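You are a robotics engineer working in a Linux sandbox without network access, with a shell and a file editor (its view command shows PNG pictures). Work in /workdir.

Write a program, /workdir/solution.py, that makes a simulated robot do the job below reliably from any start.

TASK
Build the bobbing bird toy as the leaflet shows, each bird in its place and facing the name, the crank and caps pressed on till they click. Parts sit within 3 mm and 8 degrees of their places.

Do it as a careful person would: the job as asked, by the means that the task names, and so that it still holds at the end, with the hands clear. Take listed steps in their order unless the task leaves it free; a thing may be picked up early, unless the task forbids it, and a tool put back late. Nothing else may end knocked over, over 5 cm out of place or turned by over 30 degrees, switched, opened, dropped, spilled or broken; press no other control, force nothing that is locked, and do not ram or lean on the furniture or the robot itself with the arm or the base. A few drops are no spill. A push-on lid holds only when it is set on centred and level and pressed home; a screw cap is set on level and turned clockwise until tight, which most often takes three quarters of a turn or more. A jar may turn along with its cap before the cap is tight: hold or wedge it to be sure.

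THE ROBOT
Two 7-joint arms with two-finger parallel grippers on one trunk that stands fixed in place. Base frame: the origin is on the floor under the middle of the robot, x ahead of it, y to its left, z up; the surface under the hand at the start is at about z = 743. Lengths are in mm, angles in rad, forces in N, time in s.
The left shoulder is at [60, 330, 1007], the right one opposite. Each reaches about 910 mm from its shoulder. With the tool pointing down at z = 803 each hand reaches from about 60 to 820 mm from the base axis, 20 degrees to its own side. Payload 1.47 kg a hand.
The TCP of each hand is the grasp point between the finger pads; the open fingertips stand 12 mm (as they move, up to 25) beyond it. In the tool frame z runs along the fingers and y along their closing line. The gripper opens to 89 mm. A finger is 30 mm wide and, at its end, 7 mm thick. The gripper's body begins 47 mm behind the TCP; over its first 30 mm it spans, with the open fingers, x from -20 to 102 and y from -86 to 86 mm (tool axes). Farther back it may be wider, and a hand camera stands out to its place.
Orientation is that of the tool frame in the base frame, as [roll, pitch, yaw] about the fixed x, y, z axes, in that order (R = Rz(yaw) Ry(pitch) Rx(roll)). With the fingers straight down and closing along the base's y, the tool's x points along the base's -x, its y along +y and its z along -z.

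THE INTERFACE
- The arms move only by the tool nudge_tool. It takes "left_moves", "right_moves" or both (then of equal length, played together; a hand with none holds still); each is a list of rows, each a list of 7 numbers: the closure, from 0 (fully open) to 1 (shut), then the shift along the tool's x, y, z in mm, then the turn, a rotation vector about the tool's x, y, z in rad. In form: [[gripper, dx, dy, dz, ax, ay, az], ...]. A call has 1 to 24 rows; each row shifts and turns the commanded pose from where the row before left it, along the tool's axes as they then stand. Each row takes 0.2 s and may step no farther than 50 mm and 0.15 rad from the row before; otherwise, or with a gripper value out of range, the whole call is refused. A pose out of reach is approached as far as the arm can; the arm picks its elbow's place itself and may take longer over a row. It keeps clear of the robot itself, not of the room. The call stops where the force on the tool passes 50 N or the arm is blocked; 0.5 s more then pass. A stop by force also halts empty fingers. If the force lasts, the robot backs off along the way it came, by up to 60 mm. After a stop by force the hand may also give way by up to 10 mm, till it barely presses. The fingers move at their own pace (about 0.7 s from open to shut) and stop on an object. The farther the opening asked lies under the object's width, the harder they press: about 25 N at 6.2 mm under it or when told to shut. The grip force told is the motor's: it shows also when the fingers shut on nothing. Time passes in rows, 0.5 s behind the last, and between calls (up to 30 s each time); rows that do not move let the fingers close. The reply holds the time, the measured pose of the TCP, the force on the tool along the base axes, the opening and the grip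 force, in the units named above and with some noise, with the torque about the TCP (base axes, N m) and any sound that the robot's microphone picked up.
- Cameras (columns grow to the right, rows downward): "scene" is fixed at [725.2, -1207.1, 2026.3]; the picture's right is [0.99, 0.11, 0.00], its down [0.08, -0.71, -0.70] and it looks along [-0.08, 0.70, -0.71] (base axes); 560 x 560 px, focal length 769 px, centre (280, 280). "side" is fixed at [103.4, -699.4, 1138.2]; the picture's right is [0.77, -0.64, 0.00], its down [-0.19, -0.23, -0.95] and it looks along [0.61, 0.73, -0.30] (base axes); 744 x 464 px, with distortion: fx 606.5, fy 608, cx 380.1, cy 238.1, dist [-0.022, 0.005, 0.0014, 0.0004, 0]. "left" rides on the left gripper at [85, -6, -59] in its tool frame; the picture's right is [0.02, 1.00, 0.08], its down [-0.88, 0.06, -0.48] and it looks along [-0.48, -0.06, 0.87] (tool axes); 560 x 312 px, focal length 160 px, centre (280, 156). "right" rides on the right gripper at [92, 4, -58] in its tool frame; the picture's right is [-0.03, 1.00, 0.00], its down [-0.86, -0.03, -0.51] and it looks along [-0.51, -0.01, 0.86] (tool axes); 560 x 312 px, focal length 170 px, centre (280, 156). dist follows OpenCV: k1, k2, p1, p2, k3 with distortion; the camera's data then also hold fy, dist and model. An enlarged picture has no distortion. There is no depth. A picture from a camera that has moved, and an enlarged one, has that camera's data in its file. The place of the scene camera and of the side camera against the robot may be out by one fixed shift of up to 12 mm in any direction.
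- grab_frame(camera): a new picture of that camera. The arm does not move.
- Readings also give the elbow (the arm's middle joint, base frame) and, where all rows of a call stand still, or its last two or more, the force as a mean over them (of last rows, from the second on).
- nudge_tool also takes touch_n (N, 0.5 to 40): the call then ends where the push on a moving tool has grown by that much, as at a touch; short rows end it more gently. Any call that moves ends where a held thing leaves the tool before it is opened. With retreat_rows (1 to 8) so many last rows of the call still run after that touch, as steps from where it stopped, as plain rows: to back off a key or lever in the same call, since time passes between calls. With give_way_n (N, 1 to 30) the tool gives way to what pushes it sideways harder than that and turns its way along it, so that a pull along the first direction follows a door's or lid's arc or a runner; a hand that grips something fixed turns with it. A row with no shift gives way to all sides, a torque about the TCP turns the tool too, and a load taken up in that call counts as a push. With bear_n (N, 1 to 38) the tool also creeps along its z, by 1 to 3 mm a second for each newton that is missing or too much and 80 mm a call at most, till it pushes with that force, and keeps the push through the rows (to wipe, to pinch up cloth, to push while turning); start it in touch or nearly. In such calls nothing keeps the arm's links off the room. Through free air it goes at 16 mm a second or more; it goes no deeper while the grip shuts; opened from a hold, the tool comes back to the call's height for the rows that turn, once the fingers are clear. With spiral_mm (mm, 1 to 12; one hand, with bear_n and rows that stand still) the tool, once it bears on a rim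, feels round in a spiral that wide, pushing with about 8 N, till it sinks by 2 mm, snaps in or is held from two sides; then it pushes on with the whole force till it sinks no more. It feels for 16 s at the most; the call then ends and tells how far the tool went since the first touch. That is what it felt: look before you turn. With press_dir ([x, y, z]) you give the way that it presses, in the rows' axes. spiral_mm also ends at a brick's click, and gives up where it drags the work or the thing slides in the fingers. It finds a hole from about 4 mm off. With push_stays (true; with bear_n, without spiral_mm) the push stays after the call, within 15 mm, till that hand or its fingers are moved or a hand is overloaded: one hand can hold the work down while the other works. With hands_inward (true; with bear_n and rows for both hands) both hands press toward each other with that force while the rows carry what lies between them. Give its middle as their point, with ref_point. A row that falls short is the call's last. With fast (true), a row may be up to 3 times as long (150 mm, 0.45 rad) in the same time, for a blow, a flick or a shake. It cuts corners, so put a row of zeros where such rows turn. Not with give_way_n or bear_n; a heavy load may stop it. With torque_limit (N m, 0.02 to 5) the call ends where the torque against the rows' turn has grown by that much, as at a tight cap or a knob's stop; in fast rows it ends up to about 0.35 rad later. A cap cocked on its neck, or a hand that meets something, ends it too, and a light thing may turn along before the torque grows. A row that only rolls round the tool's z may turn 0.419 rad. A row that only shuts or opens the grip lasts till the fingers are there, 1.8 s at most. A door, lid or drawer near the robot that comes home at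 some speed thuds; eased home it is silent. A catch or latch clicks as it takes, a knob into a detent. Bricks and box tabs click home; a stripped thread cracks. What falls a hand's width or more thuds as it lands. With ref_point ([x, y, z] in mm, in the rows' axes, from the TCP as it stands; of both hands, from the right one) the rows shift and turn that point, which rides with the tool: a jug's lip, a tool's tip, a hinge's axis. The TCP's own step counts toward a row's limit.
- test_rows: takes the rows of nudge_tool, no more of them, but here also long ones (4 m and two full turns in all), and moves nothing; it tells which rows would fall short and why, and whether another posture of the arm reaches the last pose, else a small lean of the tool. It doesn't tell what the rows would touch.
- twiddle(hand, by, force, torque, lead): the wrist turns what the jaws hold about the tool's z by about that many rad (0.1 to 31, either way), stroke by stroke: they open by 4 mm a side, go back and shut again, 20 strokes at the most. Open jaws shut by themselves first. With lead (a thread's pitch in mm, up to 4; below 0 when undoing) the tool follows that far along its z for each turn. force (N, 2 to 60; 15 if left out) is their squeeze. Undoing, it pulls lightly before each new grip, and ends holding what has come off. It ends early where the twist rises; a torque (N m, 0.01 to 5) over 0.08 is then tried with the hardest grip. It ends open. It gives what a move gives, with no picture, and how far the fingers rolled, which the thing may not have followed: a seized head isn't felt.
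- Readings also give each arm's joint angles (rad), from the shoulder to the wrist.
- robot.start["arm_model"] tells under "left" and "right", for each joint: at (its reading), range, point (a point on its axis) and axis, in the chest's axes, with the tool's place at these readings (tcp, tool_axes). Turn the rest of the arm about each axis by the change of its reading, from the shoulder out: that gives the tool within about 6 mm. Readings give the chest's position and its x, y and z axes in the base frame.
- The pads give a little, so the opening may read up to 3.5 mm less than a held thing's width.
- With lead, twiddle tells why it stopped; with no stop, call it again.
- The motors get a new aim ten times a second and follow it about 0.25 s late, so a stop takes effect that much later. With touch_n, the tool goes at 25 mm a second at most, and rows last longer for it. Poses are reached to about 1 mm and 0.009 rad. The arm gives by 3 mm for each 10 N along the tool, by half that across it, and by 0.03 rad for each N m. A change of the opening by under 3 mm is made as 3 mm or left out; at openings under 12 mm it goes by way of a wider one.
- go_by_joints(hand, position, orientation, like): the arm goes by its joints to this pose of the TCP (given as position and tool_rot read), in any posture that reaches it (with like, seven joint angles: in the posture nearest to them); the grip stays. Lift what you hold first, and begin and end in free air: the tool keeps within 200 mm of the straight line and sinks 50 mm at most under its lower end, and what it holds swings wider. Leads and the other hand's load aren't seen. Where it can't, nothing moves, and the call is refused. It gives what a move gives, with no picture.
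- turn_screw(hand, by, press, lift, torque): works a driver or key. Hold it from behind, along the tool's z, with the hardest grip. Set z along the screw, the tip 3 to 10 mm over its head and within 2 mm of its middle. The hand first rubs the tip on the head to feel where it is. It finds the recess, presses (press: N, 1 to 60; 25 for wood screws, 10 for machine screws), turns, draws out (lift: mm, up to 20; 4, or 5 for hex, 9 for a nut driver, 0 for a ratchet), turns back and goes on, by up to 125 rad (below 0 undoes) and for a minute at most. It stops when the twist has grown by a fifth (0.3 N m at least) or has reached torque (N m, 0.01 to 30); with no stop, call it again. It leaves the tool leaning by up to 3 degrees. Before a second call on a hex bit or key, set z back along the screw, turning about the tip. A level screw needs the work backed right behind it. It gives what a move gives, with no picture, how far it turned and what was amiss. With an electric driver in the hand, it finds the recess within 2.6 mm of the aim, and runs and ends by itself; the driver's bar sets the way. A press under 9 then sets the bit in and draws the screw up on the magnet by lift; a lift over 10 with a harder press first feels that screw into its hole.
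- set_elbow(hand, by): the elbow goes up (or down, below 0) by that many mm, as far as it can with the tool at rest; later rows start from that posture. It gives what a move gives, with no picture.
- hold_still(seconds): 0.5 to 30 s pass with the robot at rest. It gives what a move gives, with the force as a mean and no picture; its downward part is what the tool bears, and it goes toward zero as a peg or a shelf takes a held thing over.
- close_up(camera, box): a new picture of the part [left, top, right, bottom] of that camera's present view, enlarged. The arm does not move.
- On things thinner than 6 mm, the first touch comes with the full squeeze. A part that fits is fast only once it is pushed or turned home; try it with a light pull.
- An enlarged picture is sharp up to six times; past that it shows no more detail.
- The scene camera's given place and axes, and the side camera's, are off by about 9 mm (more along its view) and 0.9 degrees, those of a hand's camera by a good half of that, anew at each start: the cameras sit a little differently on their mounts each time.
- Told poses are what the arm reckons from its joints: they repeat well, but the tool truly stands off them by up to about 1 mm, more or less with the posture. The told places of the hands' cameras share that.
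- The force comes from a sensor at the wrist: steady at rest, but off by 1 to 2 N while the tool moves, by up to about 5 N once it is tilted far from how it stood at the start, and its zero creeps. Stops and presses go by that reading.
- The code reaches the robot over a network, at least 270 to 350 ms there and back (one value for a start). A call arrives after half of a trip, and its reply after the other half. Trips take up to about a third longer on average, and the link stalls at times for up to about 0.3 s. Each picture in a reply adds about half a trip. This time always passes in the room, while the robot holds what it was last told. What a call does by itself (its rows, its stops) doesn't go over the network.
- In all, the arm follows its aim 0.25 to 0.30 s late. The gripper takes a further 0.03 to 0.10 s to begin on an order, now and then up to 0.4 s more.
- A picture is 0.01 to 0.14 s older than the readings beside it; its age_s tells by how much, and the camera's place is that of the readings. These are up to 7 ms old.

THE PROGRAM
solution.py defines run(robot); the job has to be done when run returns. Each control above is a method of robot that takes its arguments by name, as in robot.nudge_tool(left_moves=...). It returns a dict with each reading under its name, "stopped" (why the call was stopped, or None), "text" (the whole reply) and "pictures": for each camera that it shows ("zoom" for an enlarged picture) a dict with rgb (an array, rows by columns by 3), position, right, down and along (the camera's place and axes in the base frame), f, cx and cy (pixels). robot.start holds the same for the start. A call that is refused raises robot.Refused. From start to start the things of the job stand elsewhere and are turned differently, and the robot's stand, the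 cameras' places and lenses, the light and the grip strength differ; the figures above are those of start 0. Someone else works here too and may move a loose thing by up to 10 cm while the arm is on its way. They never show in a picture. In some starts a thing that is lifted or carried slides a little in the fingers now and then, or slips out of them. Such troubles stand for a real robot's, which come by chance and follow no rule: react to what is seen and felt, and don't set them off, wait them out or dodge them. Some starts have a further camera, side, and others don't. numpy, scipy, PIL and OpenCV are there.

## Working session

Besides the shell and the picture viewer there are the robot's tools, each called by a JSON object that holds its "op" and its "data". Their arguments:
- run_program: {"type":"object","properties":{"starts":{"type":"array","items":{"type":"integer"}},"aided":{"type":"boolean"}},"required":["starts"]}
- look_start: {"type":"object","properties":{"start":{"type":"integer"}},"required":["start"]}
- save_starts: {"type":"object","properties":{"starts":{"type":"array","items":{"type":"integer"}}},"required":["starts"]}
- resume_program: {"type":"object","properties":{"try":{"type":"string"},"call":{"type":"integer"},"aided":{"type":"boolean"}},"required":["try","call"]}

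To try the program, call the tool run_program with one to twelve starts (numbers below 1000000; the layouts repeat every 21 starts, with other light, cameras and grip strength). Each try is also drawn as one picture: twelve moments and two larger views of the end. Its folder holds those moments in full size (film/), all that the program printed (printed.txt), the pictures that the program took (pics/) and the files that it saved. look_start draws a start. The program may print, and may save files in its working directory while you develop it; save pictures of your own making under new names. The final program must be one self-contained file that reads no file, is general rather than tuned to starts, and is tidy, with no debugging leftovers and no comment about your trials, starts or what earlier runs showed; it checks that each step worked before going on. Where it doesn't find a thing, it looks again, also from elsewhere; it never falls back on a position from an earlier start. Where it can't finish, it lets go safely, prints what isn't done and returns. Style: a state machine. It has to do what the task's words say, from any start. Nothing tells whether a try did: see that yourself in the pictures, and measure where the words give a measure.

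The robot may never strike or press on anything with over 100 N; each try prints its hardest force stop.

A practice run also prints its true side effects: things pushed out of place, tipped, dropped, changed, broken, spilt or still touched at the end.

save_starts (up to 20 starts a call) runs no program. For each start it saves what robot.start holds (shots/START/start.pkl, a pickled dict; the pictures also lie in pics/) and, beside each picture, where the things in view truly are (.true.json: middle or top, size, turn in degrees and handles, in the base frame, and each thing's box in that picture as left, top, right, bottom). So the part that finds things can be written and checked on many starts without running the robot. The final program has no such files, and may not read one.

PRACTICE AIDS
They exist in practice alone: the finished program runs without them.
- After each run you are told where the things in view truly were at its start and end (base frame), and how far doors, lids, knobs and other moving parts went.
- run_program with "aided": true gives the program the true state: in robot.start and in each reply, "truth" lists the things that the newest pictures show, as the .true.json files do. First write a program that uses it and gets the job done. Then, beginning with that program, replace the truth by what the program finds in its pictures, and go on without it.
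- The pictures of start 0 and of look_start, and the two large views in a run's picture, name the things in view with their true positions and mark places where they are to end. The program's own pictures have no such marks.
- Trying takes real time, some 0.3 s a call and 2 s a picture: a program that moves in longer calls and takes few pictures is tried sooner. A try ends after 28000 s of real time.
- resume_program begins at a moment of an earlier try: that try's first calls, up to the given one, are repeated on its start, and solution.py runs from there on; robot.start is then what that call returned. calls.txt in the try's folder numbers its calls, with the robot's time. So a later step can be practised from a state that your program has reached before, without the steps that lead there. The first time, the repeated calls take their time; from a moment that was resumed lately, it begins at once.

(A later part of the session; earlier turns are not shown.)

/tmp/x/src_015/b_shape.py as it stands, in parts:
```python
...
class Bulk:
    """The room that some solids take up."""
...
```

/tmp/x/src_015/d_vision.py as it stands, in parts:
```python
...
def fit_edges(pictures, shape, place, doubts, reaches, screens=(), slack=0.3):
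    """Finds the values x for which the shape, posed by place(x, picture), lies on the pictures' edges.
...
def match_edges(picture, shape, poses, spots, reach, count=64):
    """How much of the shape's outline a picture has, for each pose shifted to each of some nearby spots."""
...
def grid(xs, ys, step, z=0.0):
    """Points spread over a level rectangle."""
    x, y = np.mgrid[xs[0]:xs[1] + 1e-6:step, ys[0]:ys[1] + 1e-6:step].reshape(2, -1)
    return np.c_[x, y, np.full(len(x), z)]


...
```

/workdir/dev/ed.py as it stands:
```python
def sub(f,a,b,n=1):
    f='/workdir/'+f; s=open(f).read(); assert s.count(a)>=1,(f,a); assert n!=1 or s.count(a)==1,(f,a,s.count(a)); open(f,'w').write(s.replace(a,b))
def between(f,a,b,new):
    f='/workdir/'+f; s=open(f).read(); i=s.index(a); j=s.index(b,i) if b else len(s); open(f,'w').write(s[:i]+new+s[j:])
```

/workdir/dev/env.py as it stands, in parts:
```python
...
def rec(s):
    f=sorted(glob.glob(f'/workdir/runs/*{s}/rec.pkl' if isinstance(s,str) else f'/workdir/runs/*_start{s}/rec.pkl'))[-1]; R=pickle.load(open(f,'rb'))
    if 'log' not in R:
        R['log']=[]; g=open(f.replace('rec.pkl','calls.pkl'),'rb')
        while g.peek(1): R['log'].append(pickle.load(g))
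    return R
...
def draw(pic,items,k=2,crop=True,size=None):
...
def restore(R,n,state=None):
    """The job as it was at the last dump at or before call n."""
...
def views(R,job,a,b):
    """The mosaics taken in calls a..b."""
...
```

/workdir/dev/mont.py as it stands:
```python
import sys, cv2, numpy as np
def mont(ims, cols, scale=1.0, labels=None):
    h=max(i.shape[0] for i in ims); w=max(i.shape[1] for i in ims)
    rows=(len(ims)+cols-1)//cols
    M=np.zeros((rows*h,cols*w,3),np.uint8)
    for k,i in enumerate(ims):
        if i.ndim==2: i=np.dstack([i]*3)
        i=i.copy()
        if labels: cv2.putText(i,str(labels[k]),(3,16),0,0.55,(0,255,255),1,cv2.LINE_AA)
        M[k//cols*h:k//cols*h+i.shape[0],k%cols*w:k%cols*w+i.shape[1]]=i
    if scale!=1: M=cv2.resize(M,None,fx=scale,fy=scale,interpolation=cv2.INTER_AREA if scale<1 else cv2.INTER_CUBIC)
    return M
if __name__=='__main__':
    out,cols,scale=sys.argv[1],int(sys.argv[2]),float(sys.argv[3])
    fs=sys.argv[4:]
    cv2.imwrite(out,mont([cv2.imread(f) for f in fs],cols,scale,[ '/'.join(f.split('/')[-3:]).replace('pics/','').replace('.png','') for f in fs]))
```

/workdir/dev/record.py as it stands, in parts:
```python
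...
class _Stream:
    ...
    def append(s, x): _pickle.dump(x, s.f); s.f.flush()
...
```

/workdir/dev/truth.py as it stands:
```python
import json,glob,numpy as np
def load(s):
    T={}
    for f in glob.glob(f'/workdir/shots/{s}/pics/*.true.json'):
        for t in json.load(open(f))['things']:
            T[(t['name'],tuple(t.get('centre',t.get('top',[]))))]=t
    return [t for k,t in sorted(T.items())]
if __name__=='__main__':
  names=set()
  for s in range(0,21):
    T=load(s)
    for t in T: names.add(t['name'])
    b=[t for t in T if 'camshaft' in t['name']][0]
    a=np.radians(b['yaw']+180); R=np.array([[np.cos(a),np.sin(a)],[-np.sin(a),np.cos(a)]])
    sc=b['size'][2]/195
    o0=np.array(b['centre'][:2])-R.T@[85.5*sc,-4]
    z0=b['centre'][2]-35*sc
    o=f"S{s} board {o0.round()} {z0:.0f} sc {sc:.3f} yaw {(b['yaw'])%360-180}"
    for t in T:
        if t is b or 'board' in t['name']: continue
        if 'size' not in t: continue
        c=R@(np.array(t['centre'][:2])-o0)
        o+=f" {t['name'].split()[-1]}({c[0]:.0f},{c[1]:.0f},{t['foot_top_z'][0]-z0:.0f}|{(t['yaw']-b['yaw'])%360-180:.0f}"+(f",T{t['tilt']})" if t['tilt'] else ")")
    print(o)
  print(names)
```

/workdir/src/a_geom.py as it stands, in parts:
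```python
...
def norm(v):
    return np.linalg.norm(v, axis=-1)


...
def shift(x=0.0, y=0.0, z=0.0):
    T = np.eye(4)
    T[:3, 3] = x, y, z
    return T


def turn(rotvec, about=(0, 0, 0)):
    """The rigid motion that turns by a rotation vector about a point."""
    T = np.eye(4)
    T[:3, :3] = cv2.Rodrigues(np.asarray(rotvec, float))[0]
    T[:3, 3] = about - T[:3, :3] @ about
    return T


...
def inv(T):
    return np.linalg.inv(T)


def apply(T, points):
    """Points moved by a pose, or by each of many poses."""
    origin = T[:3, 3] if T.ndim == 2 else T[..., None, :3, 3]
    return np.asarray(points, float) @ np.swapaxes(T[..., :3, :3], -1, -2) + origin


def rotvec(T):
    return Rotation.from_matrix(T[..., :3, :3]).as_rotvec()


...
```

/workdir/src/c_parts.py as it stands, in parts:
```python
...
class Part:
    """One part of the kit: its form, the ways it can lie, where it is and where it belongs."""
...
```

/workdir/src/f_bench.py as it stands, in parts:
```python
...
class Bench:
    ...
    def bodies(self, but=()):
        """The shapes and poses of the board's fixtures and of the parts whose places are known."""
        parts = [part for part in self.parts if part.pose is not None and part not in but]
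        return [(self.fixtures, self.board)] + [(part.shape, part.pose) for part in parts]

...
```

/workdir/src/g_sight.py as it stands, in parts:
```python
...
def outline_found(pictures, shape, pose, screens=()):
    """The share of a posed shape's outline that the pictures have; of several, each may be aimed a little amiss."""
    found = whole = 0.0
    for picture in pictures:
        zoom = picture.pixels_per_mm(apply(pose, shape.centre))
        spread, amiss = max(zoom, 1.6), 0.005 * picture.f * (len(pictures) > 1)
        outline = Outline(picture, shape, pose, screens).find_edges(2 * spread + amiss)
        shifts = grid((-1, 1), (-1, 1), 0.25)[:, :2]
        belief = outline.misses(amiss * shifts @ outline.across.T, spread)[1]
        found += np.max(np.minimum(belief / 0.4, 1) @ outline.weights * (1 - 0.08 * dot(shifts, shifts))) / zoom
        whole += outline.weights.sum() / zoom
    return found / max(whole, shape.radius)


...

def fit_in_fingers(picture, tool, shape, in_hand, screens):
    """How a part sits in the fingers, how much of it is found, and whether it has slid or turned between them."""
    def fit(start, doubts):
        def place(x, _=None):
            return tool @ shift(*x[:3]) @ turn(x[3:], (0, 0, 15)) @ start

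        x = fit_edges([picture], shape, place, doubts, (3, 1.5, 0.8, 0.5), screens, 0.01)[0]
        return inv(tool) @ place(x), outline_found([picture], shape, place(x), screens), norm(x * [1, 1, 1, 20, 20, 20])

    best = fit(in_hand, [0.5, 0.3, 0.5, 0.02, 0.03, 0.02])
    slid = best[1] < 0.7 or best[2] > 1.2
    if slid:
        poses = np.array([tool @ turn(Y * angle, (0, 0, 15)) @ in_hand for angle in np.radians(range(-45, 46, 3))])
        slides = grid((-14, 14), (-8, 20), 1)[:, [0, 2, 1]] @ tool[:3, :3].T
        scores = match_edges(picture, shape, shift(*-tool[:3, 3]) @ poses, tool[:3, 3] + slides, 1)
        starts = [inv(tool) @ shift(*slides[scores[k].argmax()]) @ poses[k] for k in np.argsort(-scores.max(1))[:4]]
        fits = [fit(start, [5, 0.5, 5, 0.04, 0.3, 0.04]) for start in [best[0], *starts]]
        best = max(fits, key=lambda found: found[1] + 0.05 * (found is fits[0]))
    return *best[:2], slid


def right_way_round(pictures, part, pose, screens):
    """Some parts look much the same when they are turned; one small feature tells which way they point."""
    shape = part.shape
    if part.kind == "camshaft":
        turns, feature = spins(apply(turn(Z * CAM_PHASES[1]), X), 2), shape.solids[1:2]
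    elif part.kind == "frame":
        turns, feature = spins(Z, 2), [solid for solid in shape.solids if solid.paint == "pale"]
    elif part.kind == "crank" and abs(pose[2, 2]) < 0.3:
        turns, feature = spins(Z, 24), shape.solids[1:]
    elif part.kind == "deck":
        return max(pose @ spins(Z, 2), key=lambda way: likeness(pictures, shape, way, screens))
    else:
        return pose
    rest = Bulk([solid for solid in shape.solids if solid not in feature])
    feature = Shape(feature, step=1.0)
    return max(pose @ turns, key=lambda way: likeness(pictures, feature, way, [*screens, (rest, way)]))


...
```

View /workdir/v/slid.png

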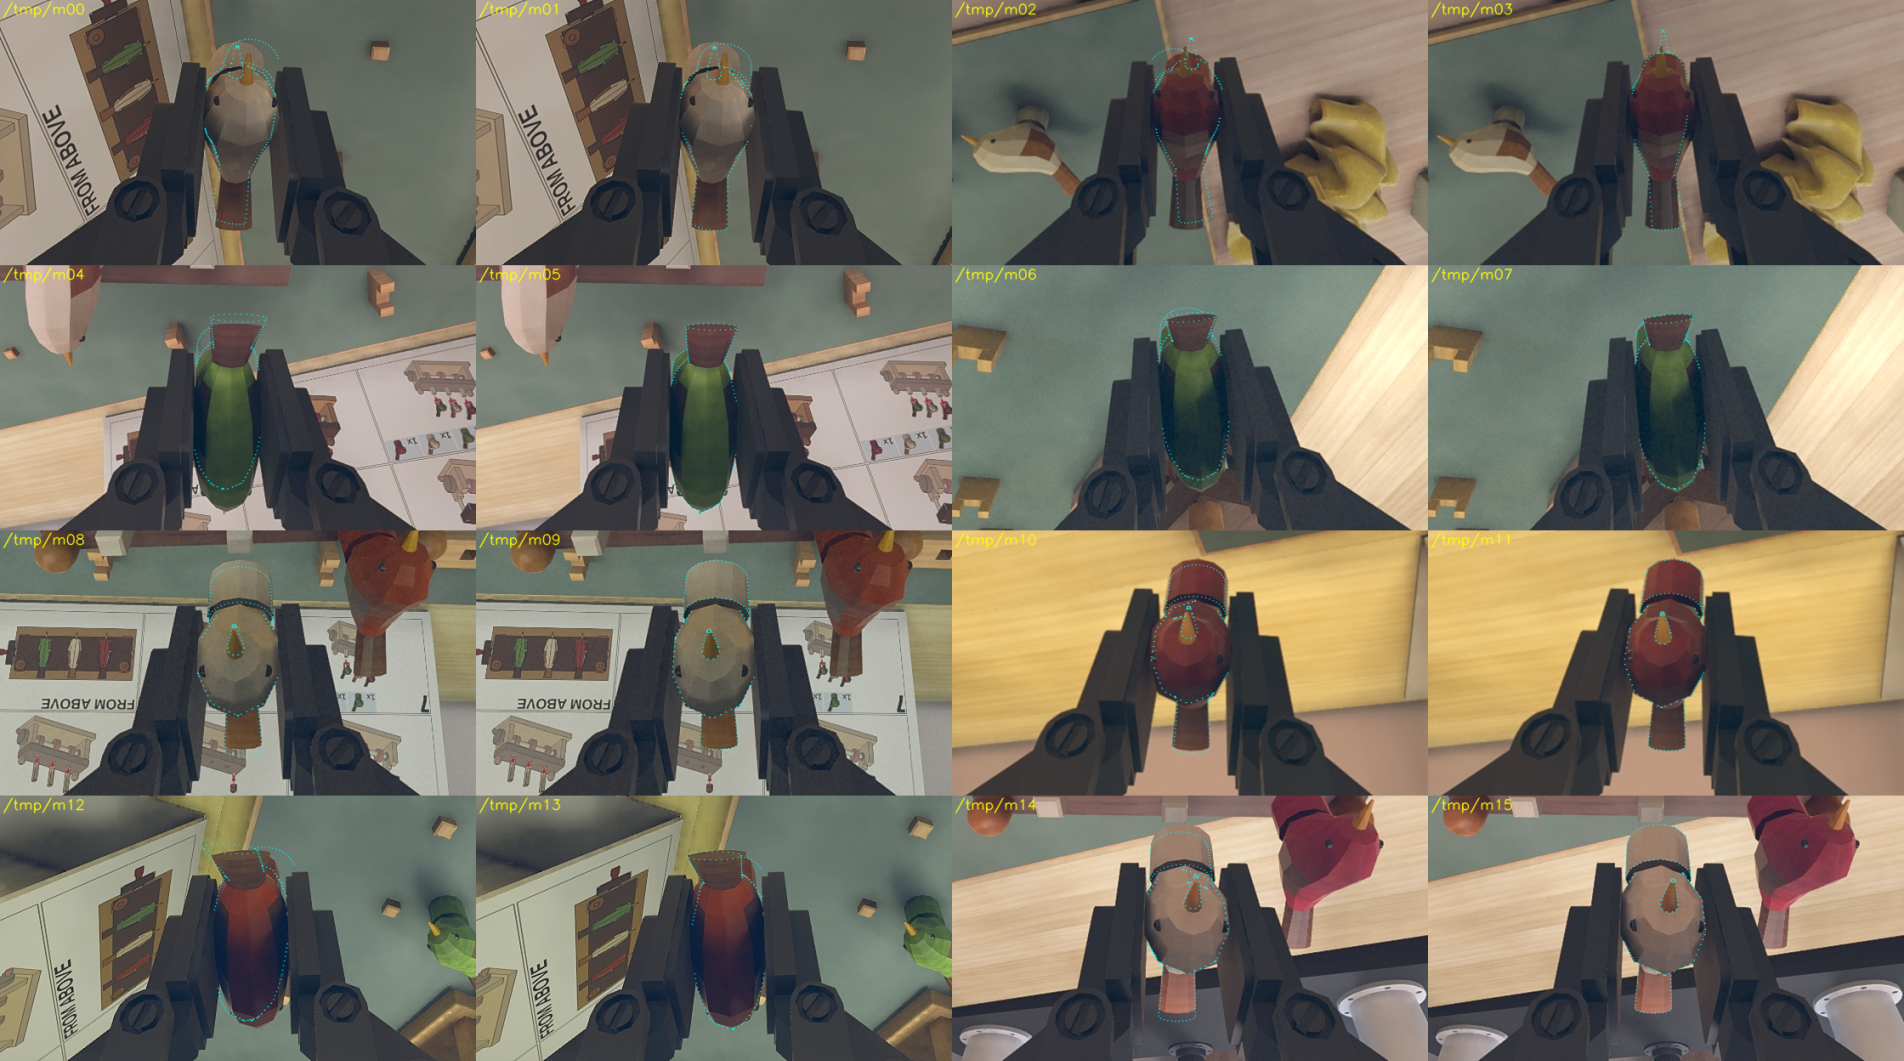

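```bash
cd /workdir && cat > /tmp/s2.py <<'E'
exec(open('/workdir/dev/env.py').read())
import re
os.makedirs('/tmp/ih',exist_ok=True)
for d in sorted(glob.glob('/workdir/runs/01[456]_*')):
    run=os.path.basename(d)
    if os.path.exists(f'/tmp/ih/{run}.pkl'): continue
    R=rec(run); keep=[]; taken=None; was=False; seen=Counter()
    for line in open(d+'/log.txt'):
        m=re.match(r'\[(\d+)\] grasp \[(.*)\]',line)
        if m: astray=np.array(m[2].split(),float)
        m=re.match(r'\[(\d+)\] in hand ([a-z ]+) ([\d.]+)',line)
        if not m: continue
        n=int(m[1]); k0=[k for k in R['keep'] if k[0]<n][-1]; K=R['keep'][k0]
        h=K['hold']; kind,paint,pose,ih=K['parts'][h[1]]
        if k0[1]=='GRASP': taken=shift(astray[0],0,astray[2])@inv(h[3])@pose
        elif was: taken=ih
        was='SLID' in line; seen[kind]+=was
        if not (was and seen[kind]<4 or float(m[3])<0.8 or kind=='bird' and was): continue
        job=restore(R,k0[0],k0[1]); part=job.hold.part
        pic=views(R,job,n-1,n)[-1]
        if pic.tiles>1 or R['log'][n-2][0]=='close_up': pic=views(R,job,n,n)[-1]
        keep.append((run,n,pic,kind,paint,job.bench.scale,taken,[(Bulk(s.solids),p) for s,p in job.bench.bodies([part])],line.strip()))
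    pickle.dump(keep,open(f'/tmp/ih/{run}.pkl','wb')); print(run,len(keep),flush=True)
    del R
E
timeout 570 python /tmp/s2.py
```

```text
014_start22 4
014_start24 1
014_start27 1
014_start29 3
014_start30 3
014_start33 0
014_start35 2
014_start44 0
015_start32 3
015_start33 3
015_start34 3
015_start36 7
015_start37 3
015_start38 2
015_start39 1
015_start40 2
016_start32 11
016_start33 7
016_start37 5
016_start39 5
016_start40 3
016_start41 4
016_start47 5
016_start70 0
```

```bash
cd /workdir && cat > /tmp/e1.py <<'E'
exec(open('/workdir/dev/ed.py').read())
between('src/g_sight.py','def fit_in_fingers(','def right_way_round(','''def fit_in_fingers(picture, tool, shape, in_hand, screens):
    """How a part sits in the fingers, how much of it is found, and whether it has slid or turned between them."""
    pads = (0, 0, 15)

    def fit(start, doubts):
        def place(x, _=None):
            return tool @ shift(*x[:3]) @ turn(x[3:], pads) @ start

        x = fit_edges([picture], shape, place, doubts, (3, 1.5, 0.8, 0.5), screens, 0.01)[0]
        change = inv(tool) @ place(x) @ inv(in_hand)
        moved = norm(np.r_[apply(change, pads) - pads, 20 * rotvec(change)])
        return change @ in_hand, outline_found([picture], shape, place(x), screens), moved

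    def likeliest(degrees, slides):
        poses = np.array([turn(angles, pads) @ in_hand for angles in np.radians(degrees)])
        scores = match_edges(picture, shape, shift(*-tool[:3, 3]) @ tool @ poses, apply(tool, slides), 1)
        return [shift(*slides[scores[k].argmax()]) @ poses[k] for k in np.argsort(-scores.max(1))[:4]]

    best = fit(in_hand, [0.5, 0.3, 0.5, 0.02, 0.03, 0.02])
    slid = best[1] < 0.75 or best[2] > 1.2
    if slid:
        slipped = likeliest(np.outer(range(-45, 46, 3), Y), grid((-14, 14), (-8, 20), 1)[:, [0, 2, 1]])
        wedged = likeliest(grid((-16, 16), (-16, 16), 4)[:, [0, 2, 1]], np.mgrid[-3:4, -2:3, -3:4].reshape(3, -1).T)
        fits = [fit(start, [5, 0.5, 5, 0.06, 0.3, 0.06]) for start in [best[0], *slipped, *wedged]]
        best = max(fits, key=lambda found: found[1] - found[2] / 120)
    return *best[:2], slid


''')
sub('src/g_sight.py','return found / max(whole, shape.radius)','return found / max(whole, min(shape.radius, 45))')
E
python /tmp/e1.py; cat > /tmp/s3.py <<'E'
exec(open('/workdir/dev/env.py').read())
import re
k=0
for f in sorted(glob.glob('/tmp/ih/*.pkl')):
    for run,n,pic,kind,paint,scale,taken,screens,line in pickle.load(open(f,'rb')):
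        part=Part(kind,scale,paint); t=time.time()
        ih,found,slid=fit_in_fingers(pic,pic.tool,part.shape,taken,screens)
        d=np.r_[apply(ih@inv(taken),(0,0,15))-(0,0,15),57.3*rotvec(ih@inv(taken))]
        m=re.match(r'\[(\d+)\] in hand ([a-z ]+) ([\d.]+) \S+ \[(.*)\] \[(.*)\]',line); old=np.array((m[4]+' '+m[5]).split(),float)
        diff=norm((d-old)*[1,1,1,.35,.35,.35])
        if diff>0.8 or found<0.8:
            print(k,run,n,part.name,'%.2f->%.2f'%(float(m[3]),found),slid,np.round(old,1),np.round(d,1),'%.1fs'%(time.time()-t))
            cv2.imwrite(f'/tmp/n{k:02d}.png',draw(pic,[(part.shape,pic.tool@ih)],crop=True,size=(400,400))); k+=1
E
rm -f /tmp/n??.png; timeout 570 python /tmp/s3.py; python dev/mont.py v/slid.png 6 0.8 /tmp/n??.png
```

```text
0 014_start22 101 camshaft 0.82->0.82 True [0.2 0.1 9.5 2.2 0.3 0. ] [ 0.2 -0.2  9.3  8.8  0.1  0. ] 0.3s
1 014_start27 63 camshaft 0.76->0.76 False [ 0.1 -0.1  0.8  0.7  0.3 -0.3] [ 0.1 -0.1  0.8  0.7  0.3 -0.3] 0.0s
2 014_start30 76 camshaft 0.79->0.78 False [-0.4 -0.2  0.1  0.2  0.1  0.1] [-0.4 -0.2  0.1  0.2  0.1  0.1] 0.0s
3 015_start33 226 camshaft 0.84->0.85 True [ 0.6  0.1 -1.1  1.5 -0.   0.1] [ 0.6  0.2 -1.   5.3  0.   0.2] 0.3s
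4 015_start34 118 crank 0.97->0.99 True [ 0.9 -0.2 -1.5  0.2  0.4 -0.5] [ 0.9  0.1 -1.5  3.8  0.3 -0.5] 0.3s
5 015_start36 63 camshaft 0.79->0.79 False [-0.5  0.1 -0.9 -0.2  0.4  0.1] [-0.5  0.1 -0.9 -0.2  0.4  0.1] 0.0s
6 015_start36 117 camshaft 0.79->0.79 False [-0.2  0.1 -0.2 -0.1  0.   0.1] [-0.2  0.1 -0.2 -0.1  0.   0.1] 0.0s
7 015_start36 133 camshaft 0.79->0.79 False [ 0.2  0.3 -0.3  1.6  0.3 -0. ] [ 0.2  0.3 -0.3  1.6  0.3 -0. ] 0.0s
8 015_start36 407 red bird 0.71->0.89 True [-17.5  -0.9  14.5   1.8 -28.7   2.1] [ -0.8   0.2  -1.3 -13.4   0.1  -1.2] 0.3s
9 015_start36 464 white bird 0.79->0.79 False [-0.  -0.1  0.2  0.   0.1 -0.1] [-0.1 -0.1  0.2  0.   0.1 -0.1] 0.0s
10 015_start38 122 crank 0.98->0.99 True [-1.6 -0.2  1.6 -0.6  0.9  0.4] [-1.6 -0.1  1.6 -3.5  0.8  0.5] 0.3s
11 015_start40 69 camshaft 0.87->0.90 True [-0.5 -0.2  3.3  0.5  2.5 -0. ] [-0.5 -0.1  3.4 -2.1  2.5 -0.4] 0.3s
12 016_start32 227 cap 0.95->0.96 True [-0.6  0.4  2.6 -0.7  2.  -0.3] [-0.6  1.   2.7  4.3  2.  -0.4] 0.2s
13 016_start32 244 cap 0.97->1.00 True [-1.8 -0.   1.   0.5  0.5 -0.4] [-2.   0.9  1.2  1.3  0.3  3.6] 0.2s
14 016_start32 292 rod 0.79->0.79 False [ 0.2  0.1  0.3 -0.7  0.8 -0.8] [ 0.2  0.1  0.3 -0.7  0.8 -0.8] 0.0s
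15 016_start32 327 rod 0.95->0.96 True [ 2.3  0.1  0.9 -0.6 -0.4 -0.4] [ 2.1  0.4  1.1 -1.5 -0.2 -3. ] 0.2s
16 016_start32 386 rod 0.77->0.77 False [0.1 0.2 0.  0.2 0.7 0.5] [0.1 0.2 0.1 0.2 0.7 0.5] 0.0s
17 016_start33 403 rod 0.98->0.99 True [-0.5  0.1  1.5  0.2  0.1  0.3] [-0.6 -0.7  1.6 -1.8  0.1 -1.9] 0.2s
18 016_start37 125 crank 0.80->0.98 True [-1.8 -0.3  3.5 -0.   7.6 -2.5] [-0.7  0.2  4.1  9.   1.7 -2.9] 0.2s
19 016_start37 128 crank 0.79->0.79 False [ 0.1 -0.2 -0.  -0.3 -0.1 -0.5] [ 0.1 -0.2 -0.  -0.3 -0.1 -0.5] 0.0s
20 016_start39 160 cap 0.99->0.99 True [-0.  -0.3  1.6  0.1 -0.2  0. ] [ 0.6 -0.3  1.3  0.2 -4.1 -0.8] 0.2s
21 016_start39 182 cap 0.99->0.99 True [-1.  -0.3  1.9  0.2  0.1 -0.1] [-0.3 -0.2  1.5  0.2 -2.9 -0.8] 0.2s
22 016_start39 352 white bird 0.70->0.95 True [-11.7   0.8  18.   -0.4 -33.6  -1.7] [ 0.1  1.  -1.9 12.   0.   0.7] 0.3s
23 016_start40 67 camshaft 0.86->0.89 True [-1.5 -0.2  6.   1.   5.1 -0. ] [-1.5 -0.1  6.3 -6.6  5.2 -0.9] 0.3s
24 016_start41 216 crank 0.79->0.79 False [-0.  -0.   0.   0.4 -0.   0. ] [-0.  -0.   0.   0.4 -0.   0. ] 0.0s
25 016_start41 218 crank 0.99->1.00 True [-1.8  0.4  2.8  0.6 -3.  -0.6] [-2.8  0.2  2.1  0.1 -0.1 -1.1] 0.2s
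26 016_start41 543 white bird 0.91->0.94 True [-0.   0.4  1.3 -0.  -1.1 -0.9] [-0.2 -0.3  1.6 -2.8 -1.2 -3.9] 0.3s
27 016_start47 349 red bird 0.79->0.92 True [-3.8  0.4  0.   6.8 -2.2 -0.3] [-0.6 -0.2 -1.9 13.  -0.2 -0. ] 0.3s
28 016_start47 414 white bird 0.96->0.97 True [ 0.8 -0.2  0.5  2.5  0.8 -0.8] [ 0.7  0.7  1.   1.1  1.2 -1.8] 0.3s
```

View /workdir/v/slid.png

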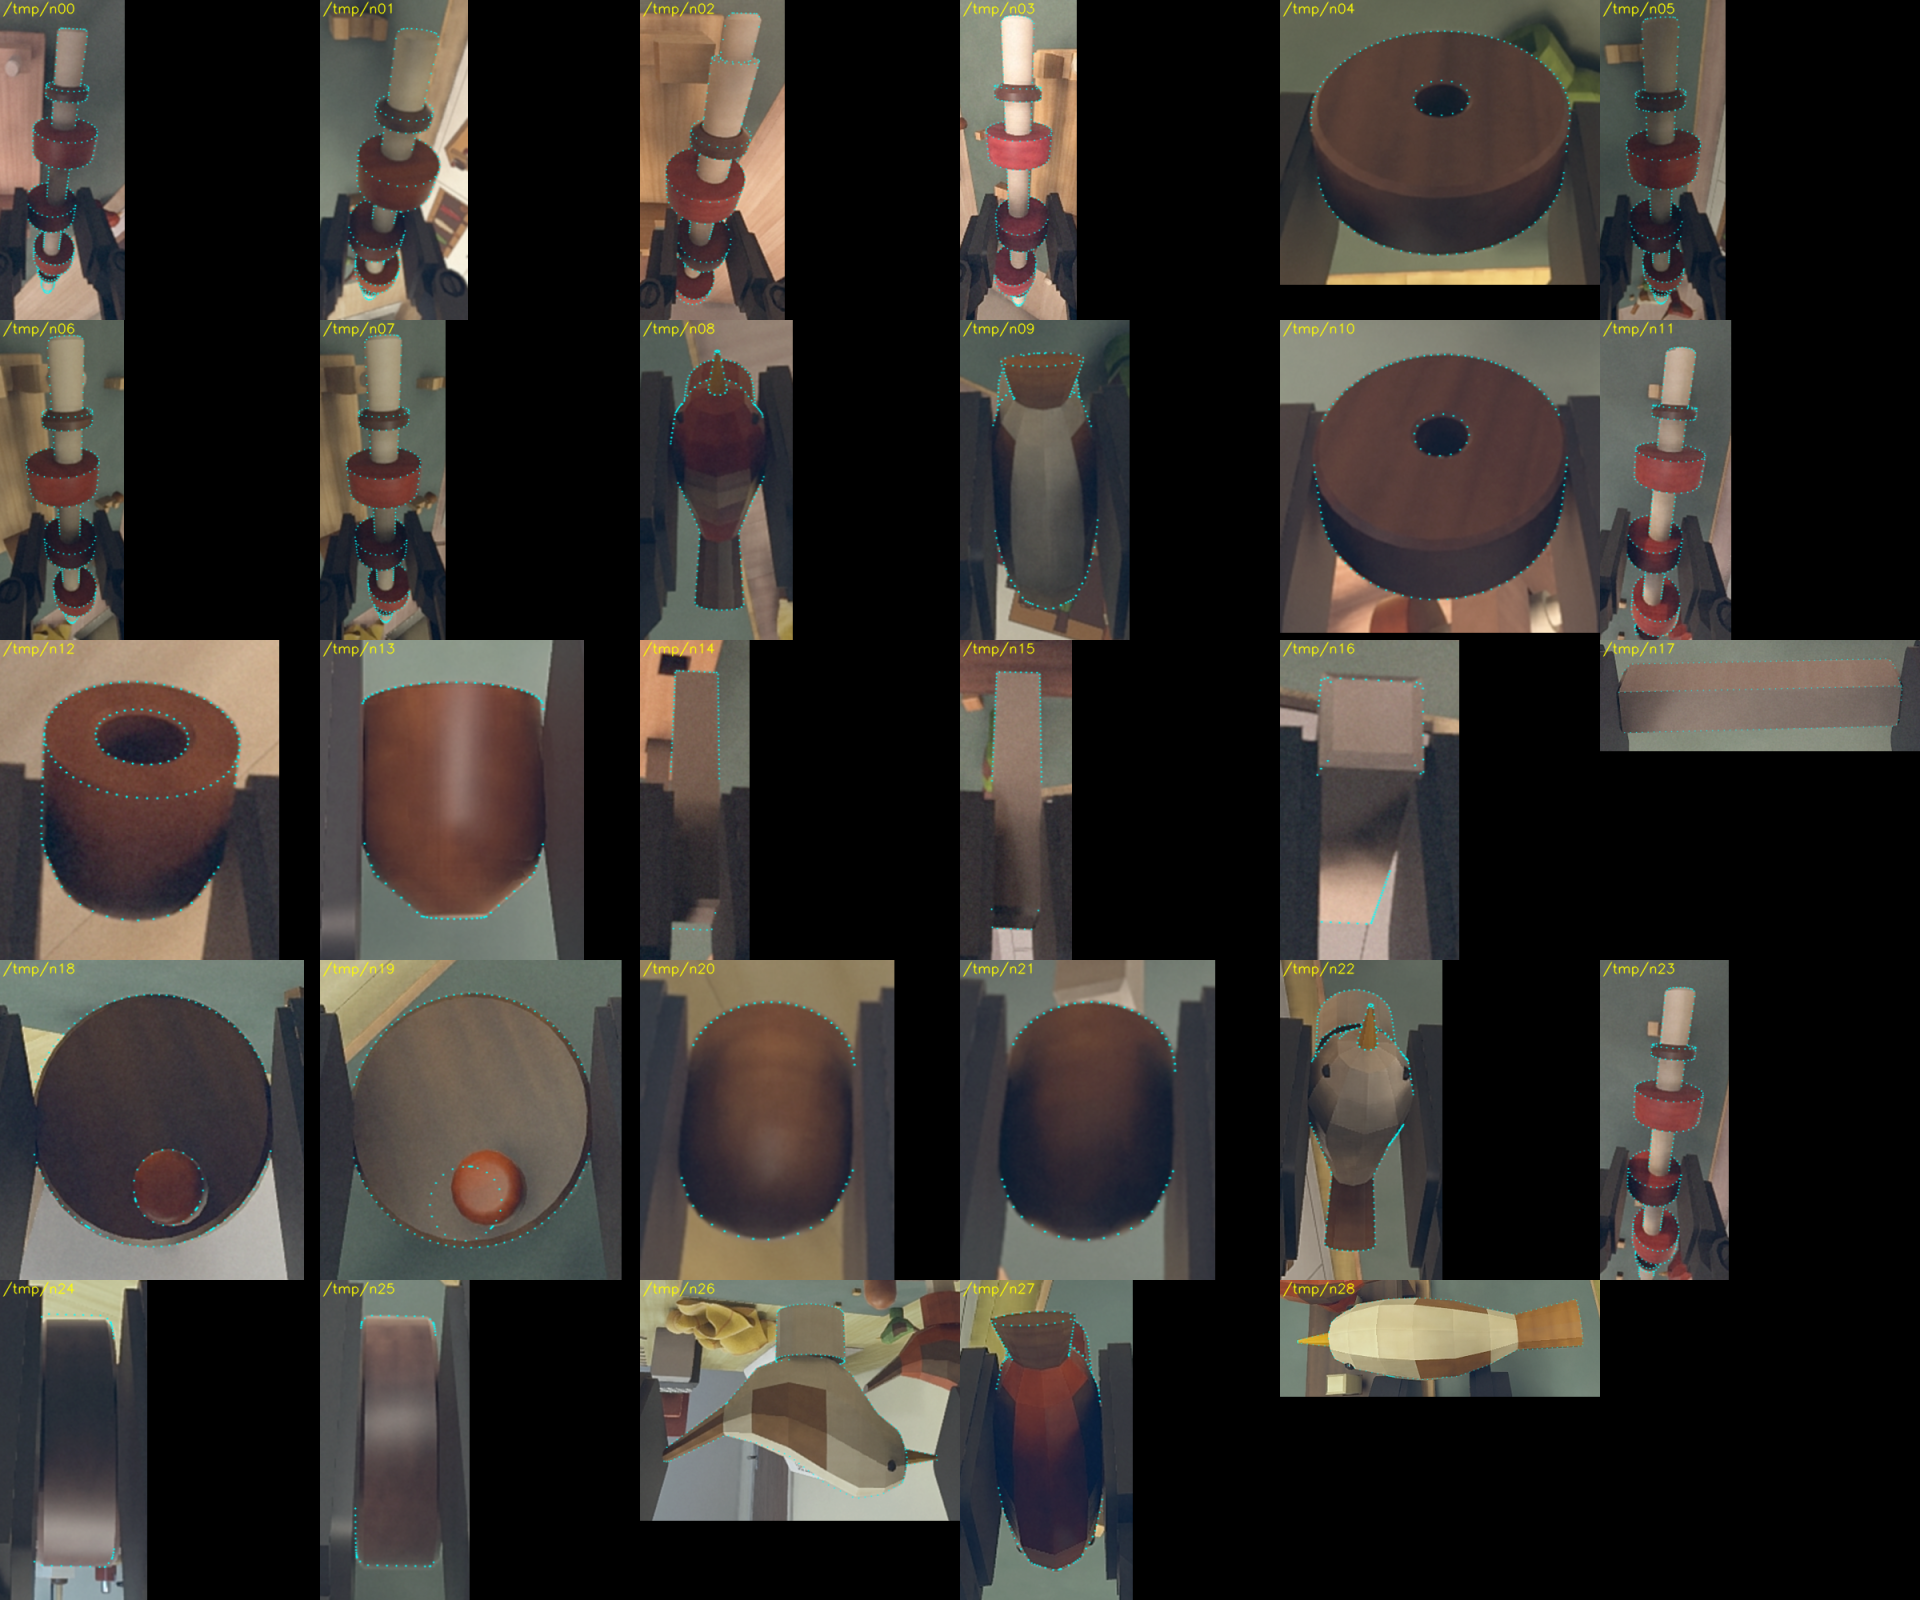

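```bash
cd /workdir && cat > /tmp/e1.py <<'E'
exec(open('/workdir/dev/ed.py').read())
sub('src/g_sight.py','[5, 0.5, 5, 0.06, 0.3, 0.06]','[5, 0.5, 5, 0.04, 0.3, 0.04]')
sub('src/g_sight.py','key=lambda found: found[1] - found[2] / 120)','key=lambda found: found[1] - found[2] / 150 + 0.05 * (found is fits[0]))')
sub('src/g_sight.py','slid = best[1] < 0.75 or','slid = best[1] < 0.72 or')
E
python /tmp/e1.py; rm -f /tmp/n??.png; timeout 570 python /tmp/s3.py; grep -n -B12 -A6 "met something" runs/016_start40/log.txt | cut -c1-200 | head -80
```

```text
0 014_start27 63 camshaft 0.76->0.76 False [ 0.1 -0.1  0.8  0.7  0.3 -0.3] [ 0.1 -0.1  0.8  0.7  0.3 -0.3] 0.0s
1 014_start30 76 camshaft 0.79->0.78 False [-0.4 -0.2  0.1  0.2  0.1  0.1] [-0.4 -0.2  0.1  0.2  0.1  0.1] 0.0s
2 015_start36 63 camshaft 0.79->0.79 False [-0.5  0.1 -0.9 -0.2  0.4  0.1] [-0.5  0.1 -0.9 -0.2  0.4  0.1] 0.0s
3 015_start36 117 camshaft 0.79->0.79 False [-0.2  0.1 -0.2 -0.1  0.   0.1] [-0.2  0.1 -0.2 -0.1  0.   0.1] 0.0s
4 015_start36 133 camshaft 0.79->0.79 False [ 0.2  0.3 -0.3  1.6  0.3 -0. ] [ 0.2  0.3 -0.3  1.6  0.3 -0. ] 0.0s
5 015_start36 407 red bird 0.71->0.89 True [-17.5  -0.9  14.5   1.8 -28.7   2.1] [ -0.8   0.2  -1.3 -13.3   0.1  -1.1] 0.2s
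6 015_start36 464 white bird 0.79->0.79 False [-0.  -0.1  0.2  0.   0.1 -0.1] [-0.1 -0.1  0.2  0.   0.1 -0.1] 0.0s
7 016_start32 292 rod 0.79->0.79 False [ 0.2  0.1  0.3 -0.7  0.8 -0.8] [ 0.2  0.1  0.3 -0.7  0.8 -0.8] 0.0s
8 016_start32 386 rod 0.77->0.77 False [0.1 0.2 0.  0.2 0.7 0.5] [0.1 0.2 0.1 0.2 0.7 0.5] 0.0s
9 016_start37 125 crank 0.80->0.98 True [-1.8 -0.3  3.5 -0.   7.6 -2.5] [-0.6  0.3  4.   8.8  1.6 -2.2] 0.2s
10 016_start37 128 crank 0.79->0.79 False [ 0.1 -0.2 -0.  -0.3 -0.1 -0.5] [ 0.1 -0.2 -0.  -0.3 -0.1 -0.5] 0.0s
11 016_start39 352 white bird 0.70->0.95 True [-11.7   0.8  18.   -0.4 -33.6  -1.7] [ 0.1  1.  -1.9 12.   0.   0.8] 0.3s
12 016_start41 216 crank 0.79->0.79 False [-0.  -0.   0.   0.4 -0.   0. ] [-0.  -0.   0.   0.4 -0.   0. ] 0.0s
13 016_start47 349 red bird 0.79->0.92 True [-3.8  0.4  0.   6.8 -2.2 -0.3] [-0.7 -0.2 -1.9 12.9 -0.2 -0. ] 0.3s
529-[367] refit red bird 0.09 [ 0.49  1.83 -1.97] [8.97 1.79 3.04]
530-[367] refit white bird 0.88 [ 0.6  -0.54  0.  ] [-0.   -0.    0.47]
531-[367] found red bird 0.86 [ 754.68 -145.49  753.78] [-0. -0. -1.] [ 0.22 -0.98  0.  ]
532-[367] == PLAN
533-[367] hold red bird 11.95 False right [   0.94    0.21    0.26    0.16    0.39   -0.91  742.44 -129.33  776.56] [  0.71  -0.71   0.   514.83 225.69 753.78]
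534-[367] == APPROACH
535-  [368] 700s nudge r [730.9, -129.6, 1027.3] F[-0.5, -0.2, 0.7] gap 29.5  
536-  [369] 702s go_by r [736.0, -130.6, 845.5] F[-1.3, 0.1, 0.4] gap 29.5  
537-[370] refit red bird 0.94 [-0.08  0.37 -0.  ] [0.   0.   0.21]
538-[370] == GRASP
539-  [371] 706s nudge r [738.5, -130.2, 791.4] F[-1.3, -0.2, 0.8] gap 29.5 {'touch_n': 5} {'stopped': 'stopped in row 14 (right hand): the force on the tool changed by as much as was asked; the', 'st
540-[371] grasp [-4.89 -0.01 14.57]
541:[371] TROUBLE the fingers met something on their way down
542-[371] == RECOVER
543-  [372] 707s nudge l [429.6, 306.0, 1044.1] F[-0.1, -0.2, 0.6] gap 19.2  
544-  [373] 710s nudge r [737.9, -130.8, 840.8] F[-1.1, -0.1, 0.5] gap 29.5  
545-  [374] 711s nudge r [737.9, -130.7, 841.2] F[-1.1, -0.1, 0.6] gap 88.8  
546-  [375] 713s go_by r [727.6, -166.5, 1021.3] F[-1.0, 0.1, 1.7] gap 88.8  
547-  [378] 718s go_by r [685.9, -215.0, 997.6] F[-1.1, 0.3, 0.3] gap 88.8  
--
549-[383] refit frame 0.85 [-0.02  0.48 -0.  ] [-0.    0.   -0.04]
550-[383] refit red bird 0.89 [ 0.57 -0.57 -1.77] [0.06 2.69 0.1 ]
551-[383] refit white bird 0.88 [ 0.   -0.29 -0.08] [-0.74 -0.29 -0.49]
552-[383] == PLAN
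553-[383] hold red bird 12.06 False right [  -0.95   -0.22   -0.21    0.16    0.23   -0.96  743.21 -125.62  774.53] [ -0.    -1.     0.   530.77 234.18 753.78]
554-[383] == APPROACH
555-  [384] 728s nudge r [650.1, -70.8, 997.8] F[-0.3, -0.3, 0.6] gap 30.0  
556-  [385] 730s go_by r [737.4, -127.1, 844.2] F[-0.8, -0.2, 0.7] gap 30.0  
557-[386] refit red bird 0.95 [-0.64  1.29  0.  ] [ 0.   -0.    0.57]
558-[386] == GRASP
559-  [387] 734s nudge r [739.0, -125.3, 793.9] F[-0.9, -0.2, 1.4] gap 29.5 {'touch_n': 5} {'stopped': 'stopped in row 13 (right hand): the force on the tool changed by as much as was asked; the', 'st
560-[387] grasp [ 3.59  0.8  19.34]
561:[387] TROUBLE the fingers met something on their way down
562-[387] == RECOVER
563-  [388] 735s nudge l [429.6, 306.0, 1044.1] F[0.1, -0.2, 0.9] gap 19.2  
564-  [389] 738s nudge r [739.1, -125.7, 844.3] F[-0.7, 0.3, 0.3] gap 30.0  
565-  [390] 740s nudge r [738.9, -125.2, 844.2] F[-0.9, -0.1, 0.8] gap 88.5  
566-  [391] 742s go_by r [626.6, -155.1, 990.7] F[-0.6, -0.3, 1.5] gap 88.5  
567-  [394] 745s go_by r [722.1, -266.1, 975.4] F[-0.9, 0.1, -0.3] gap 88.5  
```

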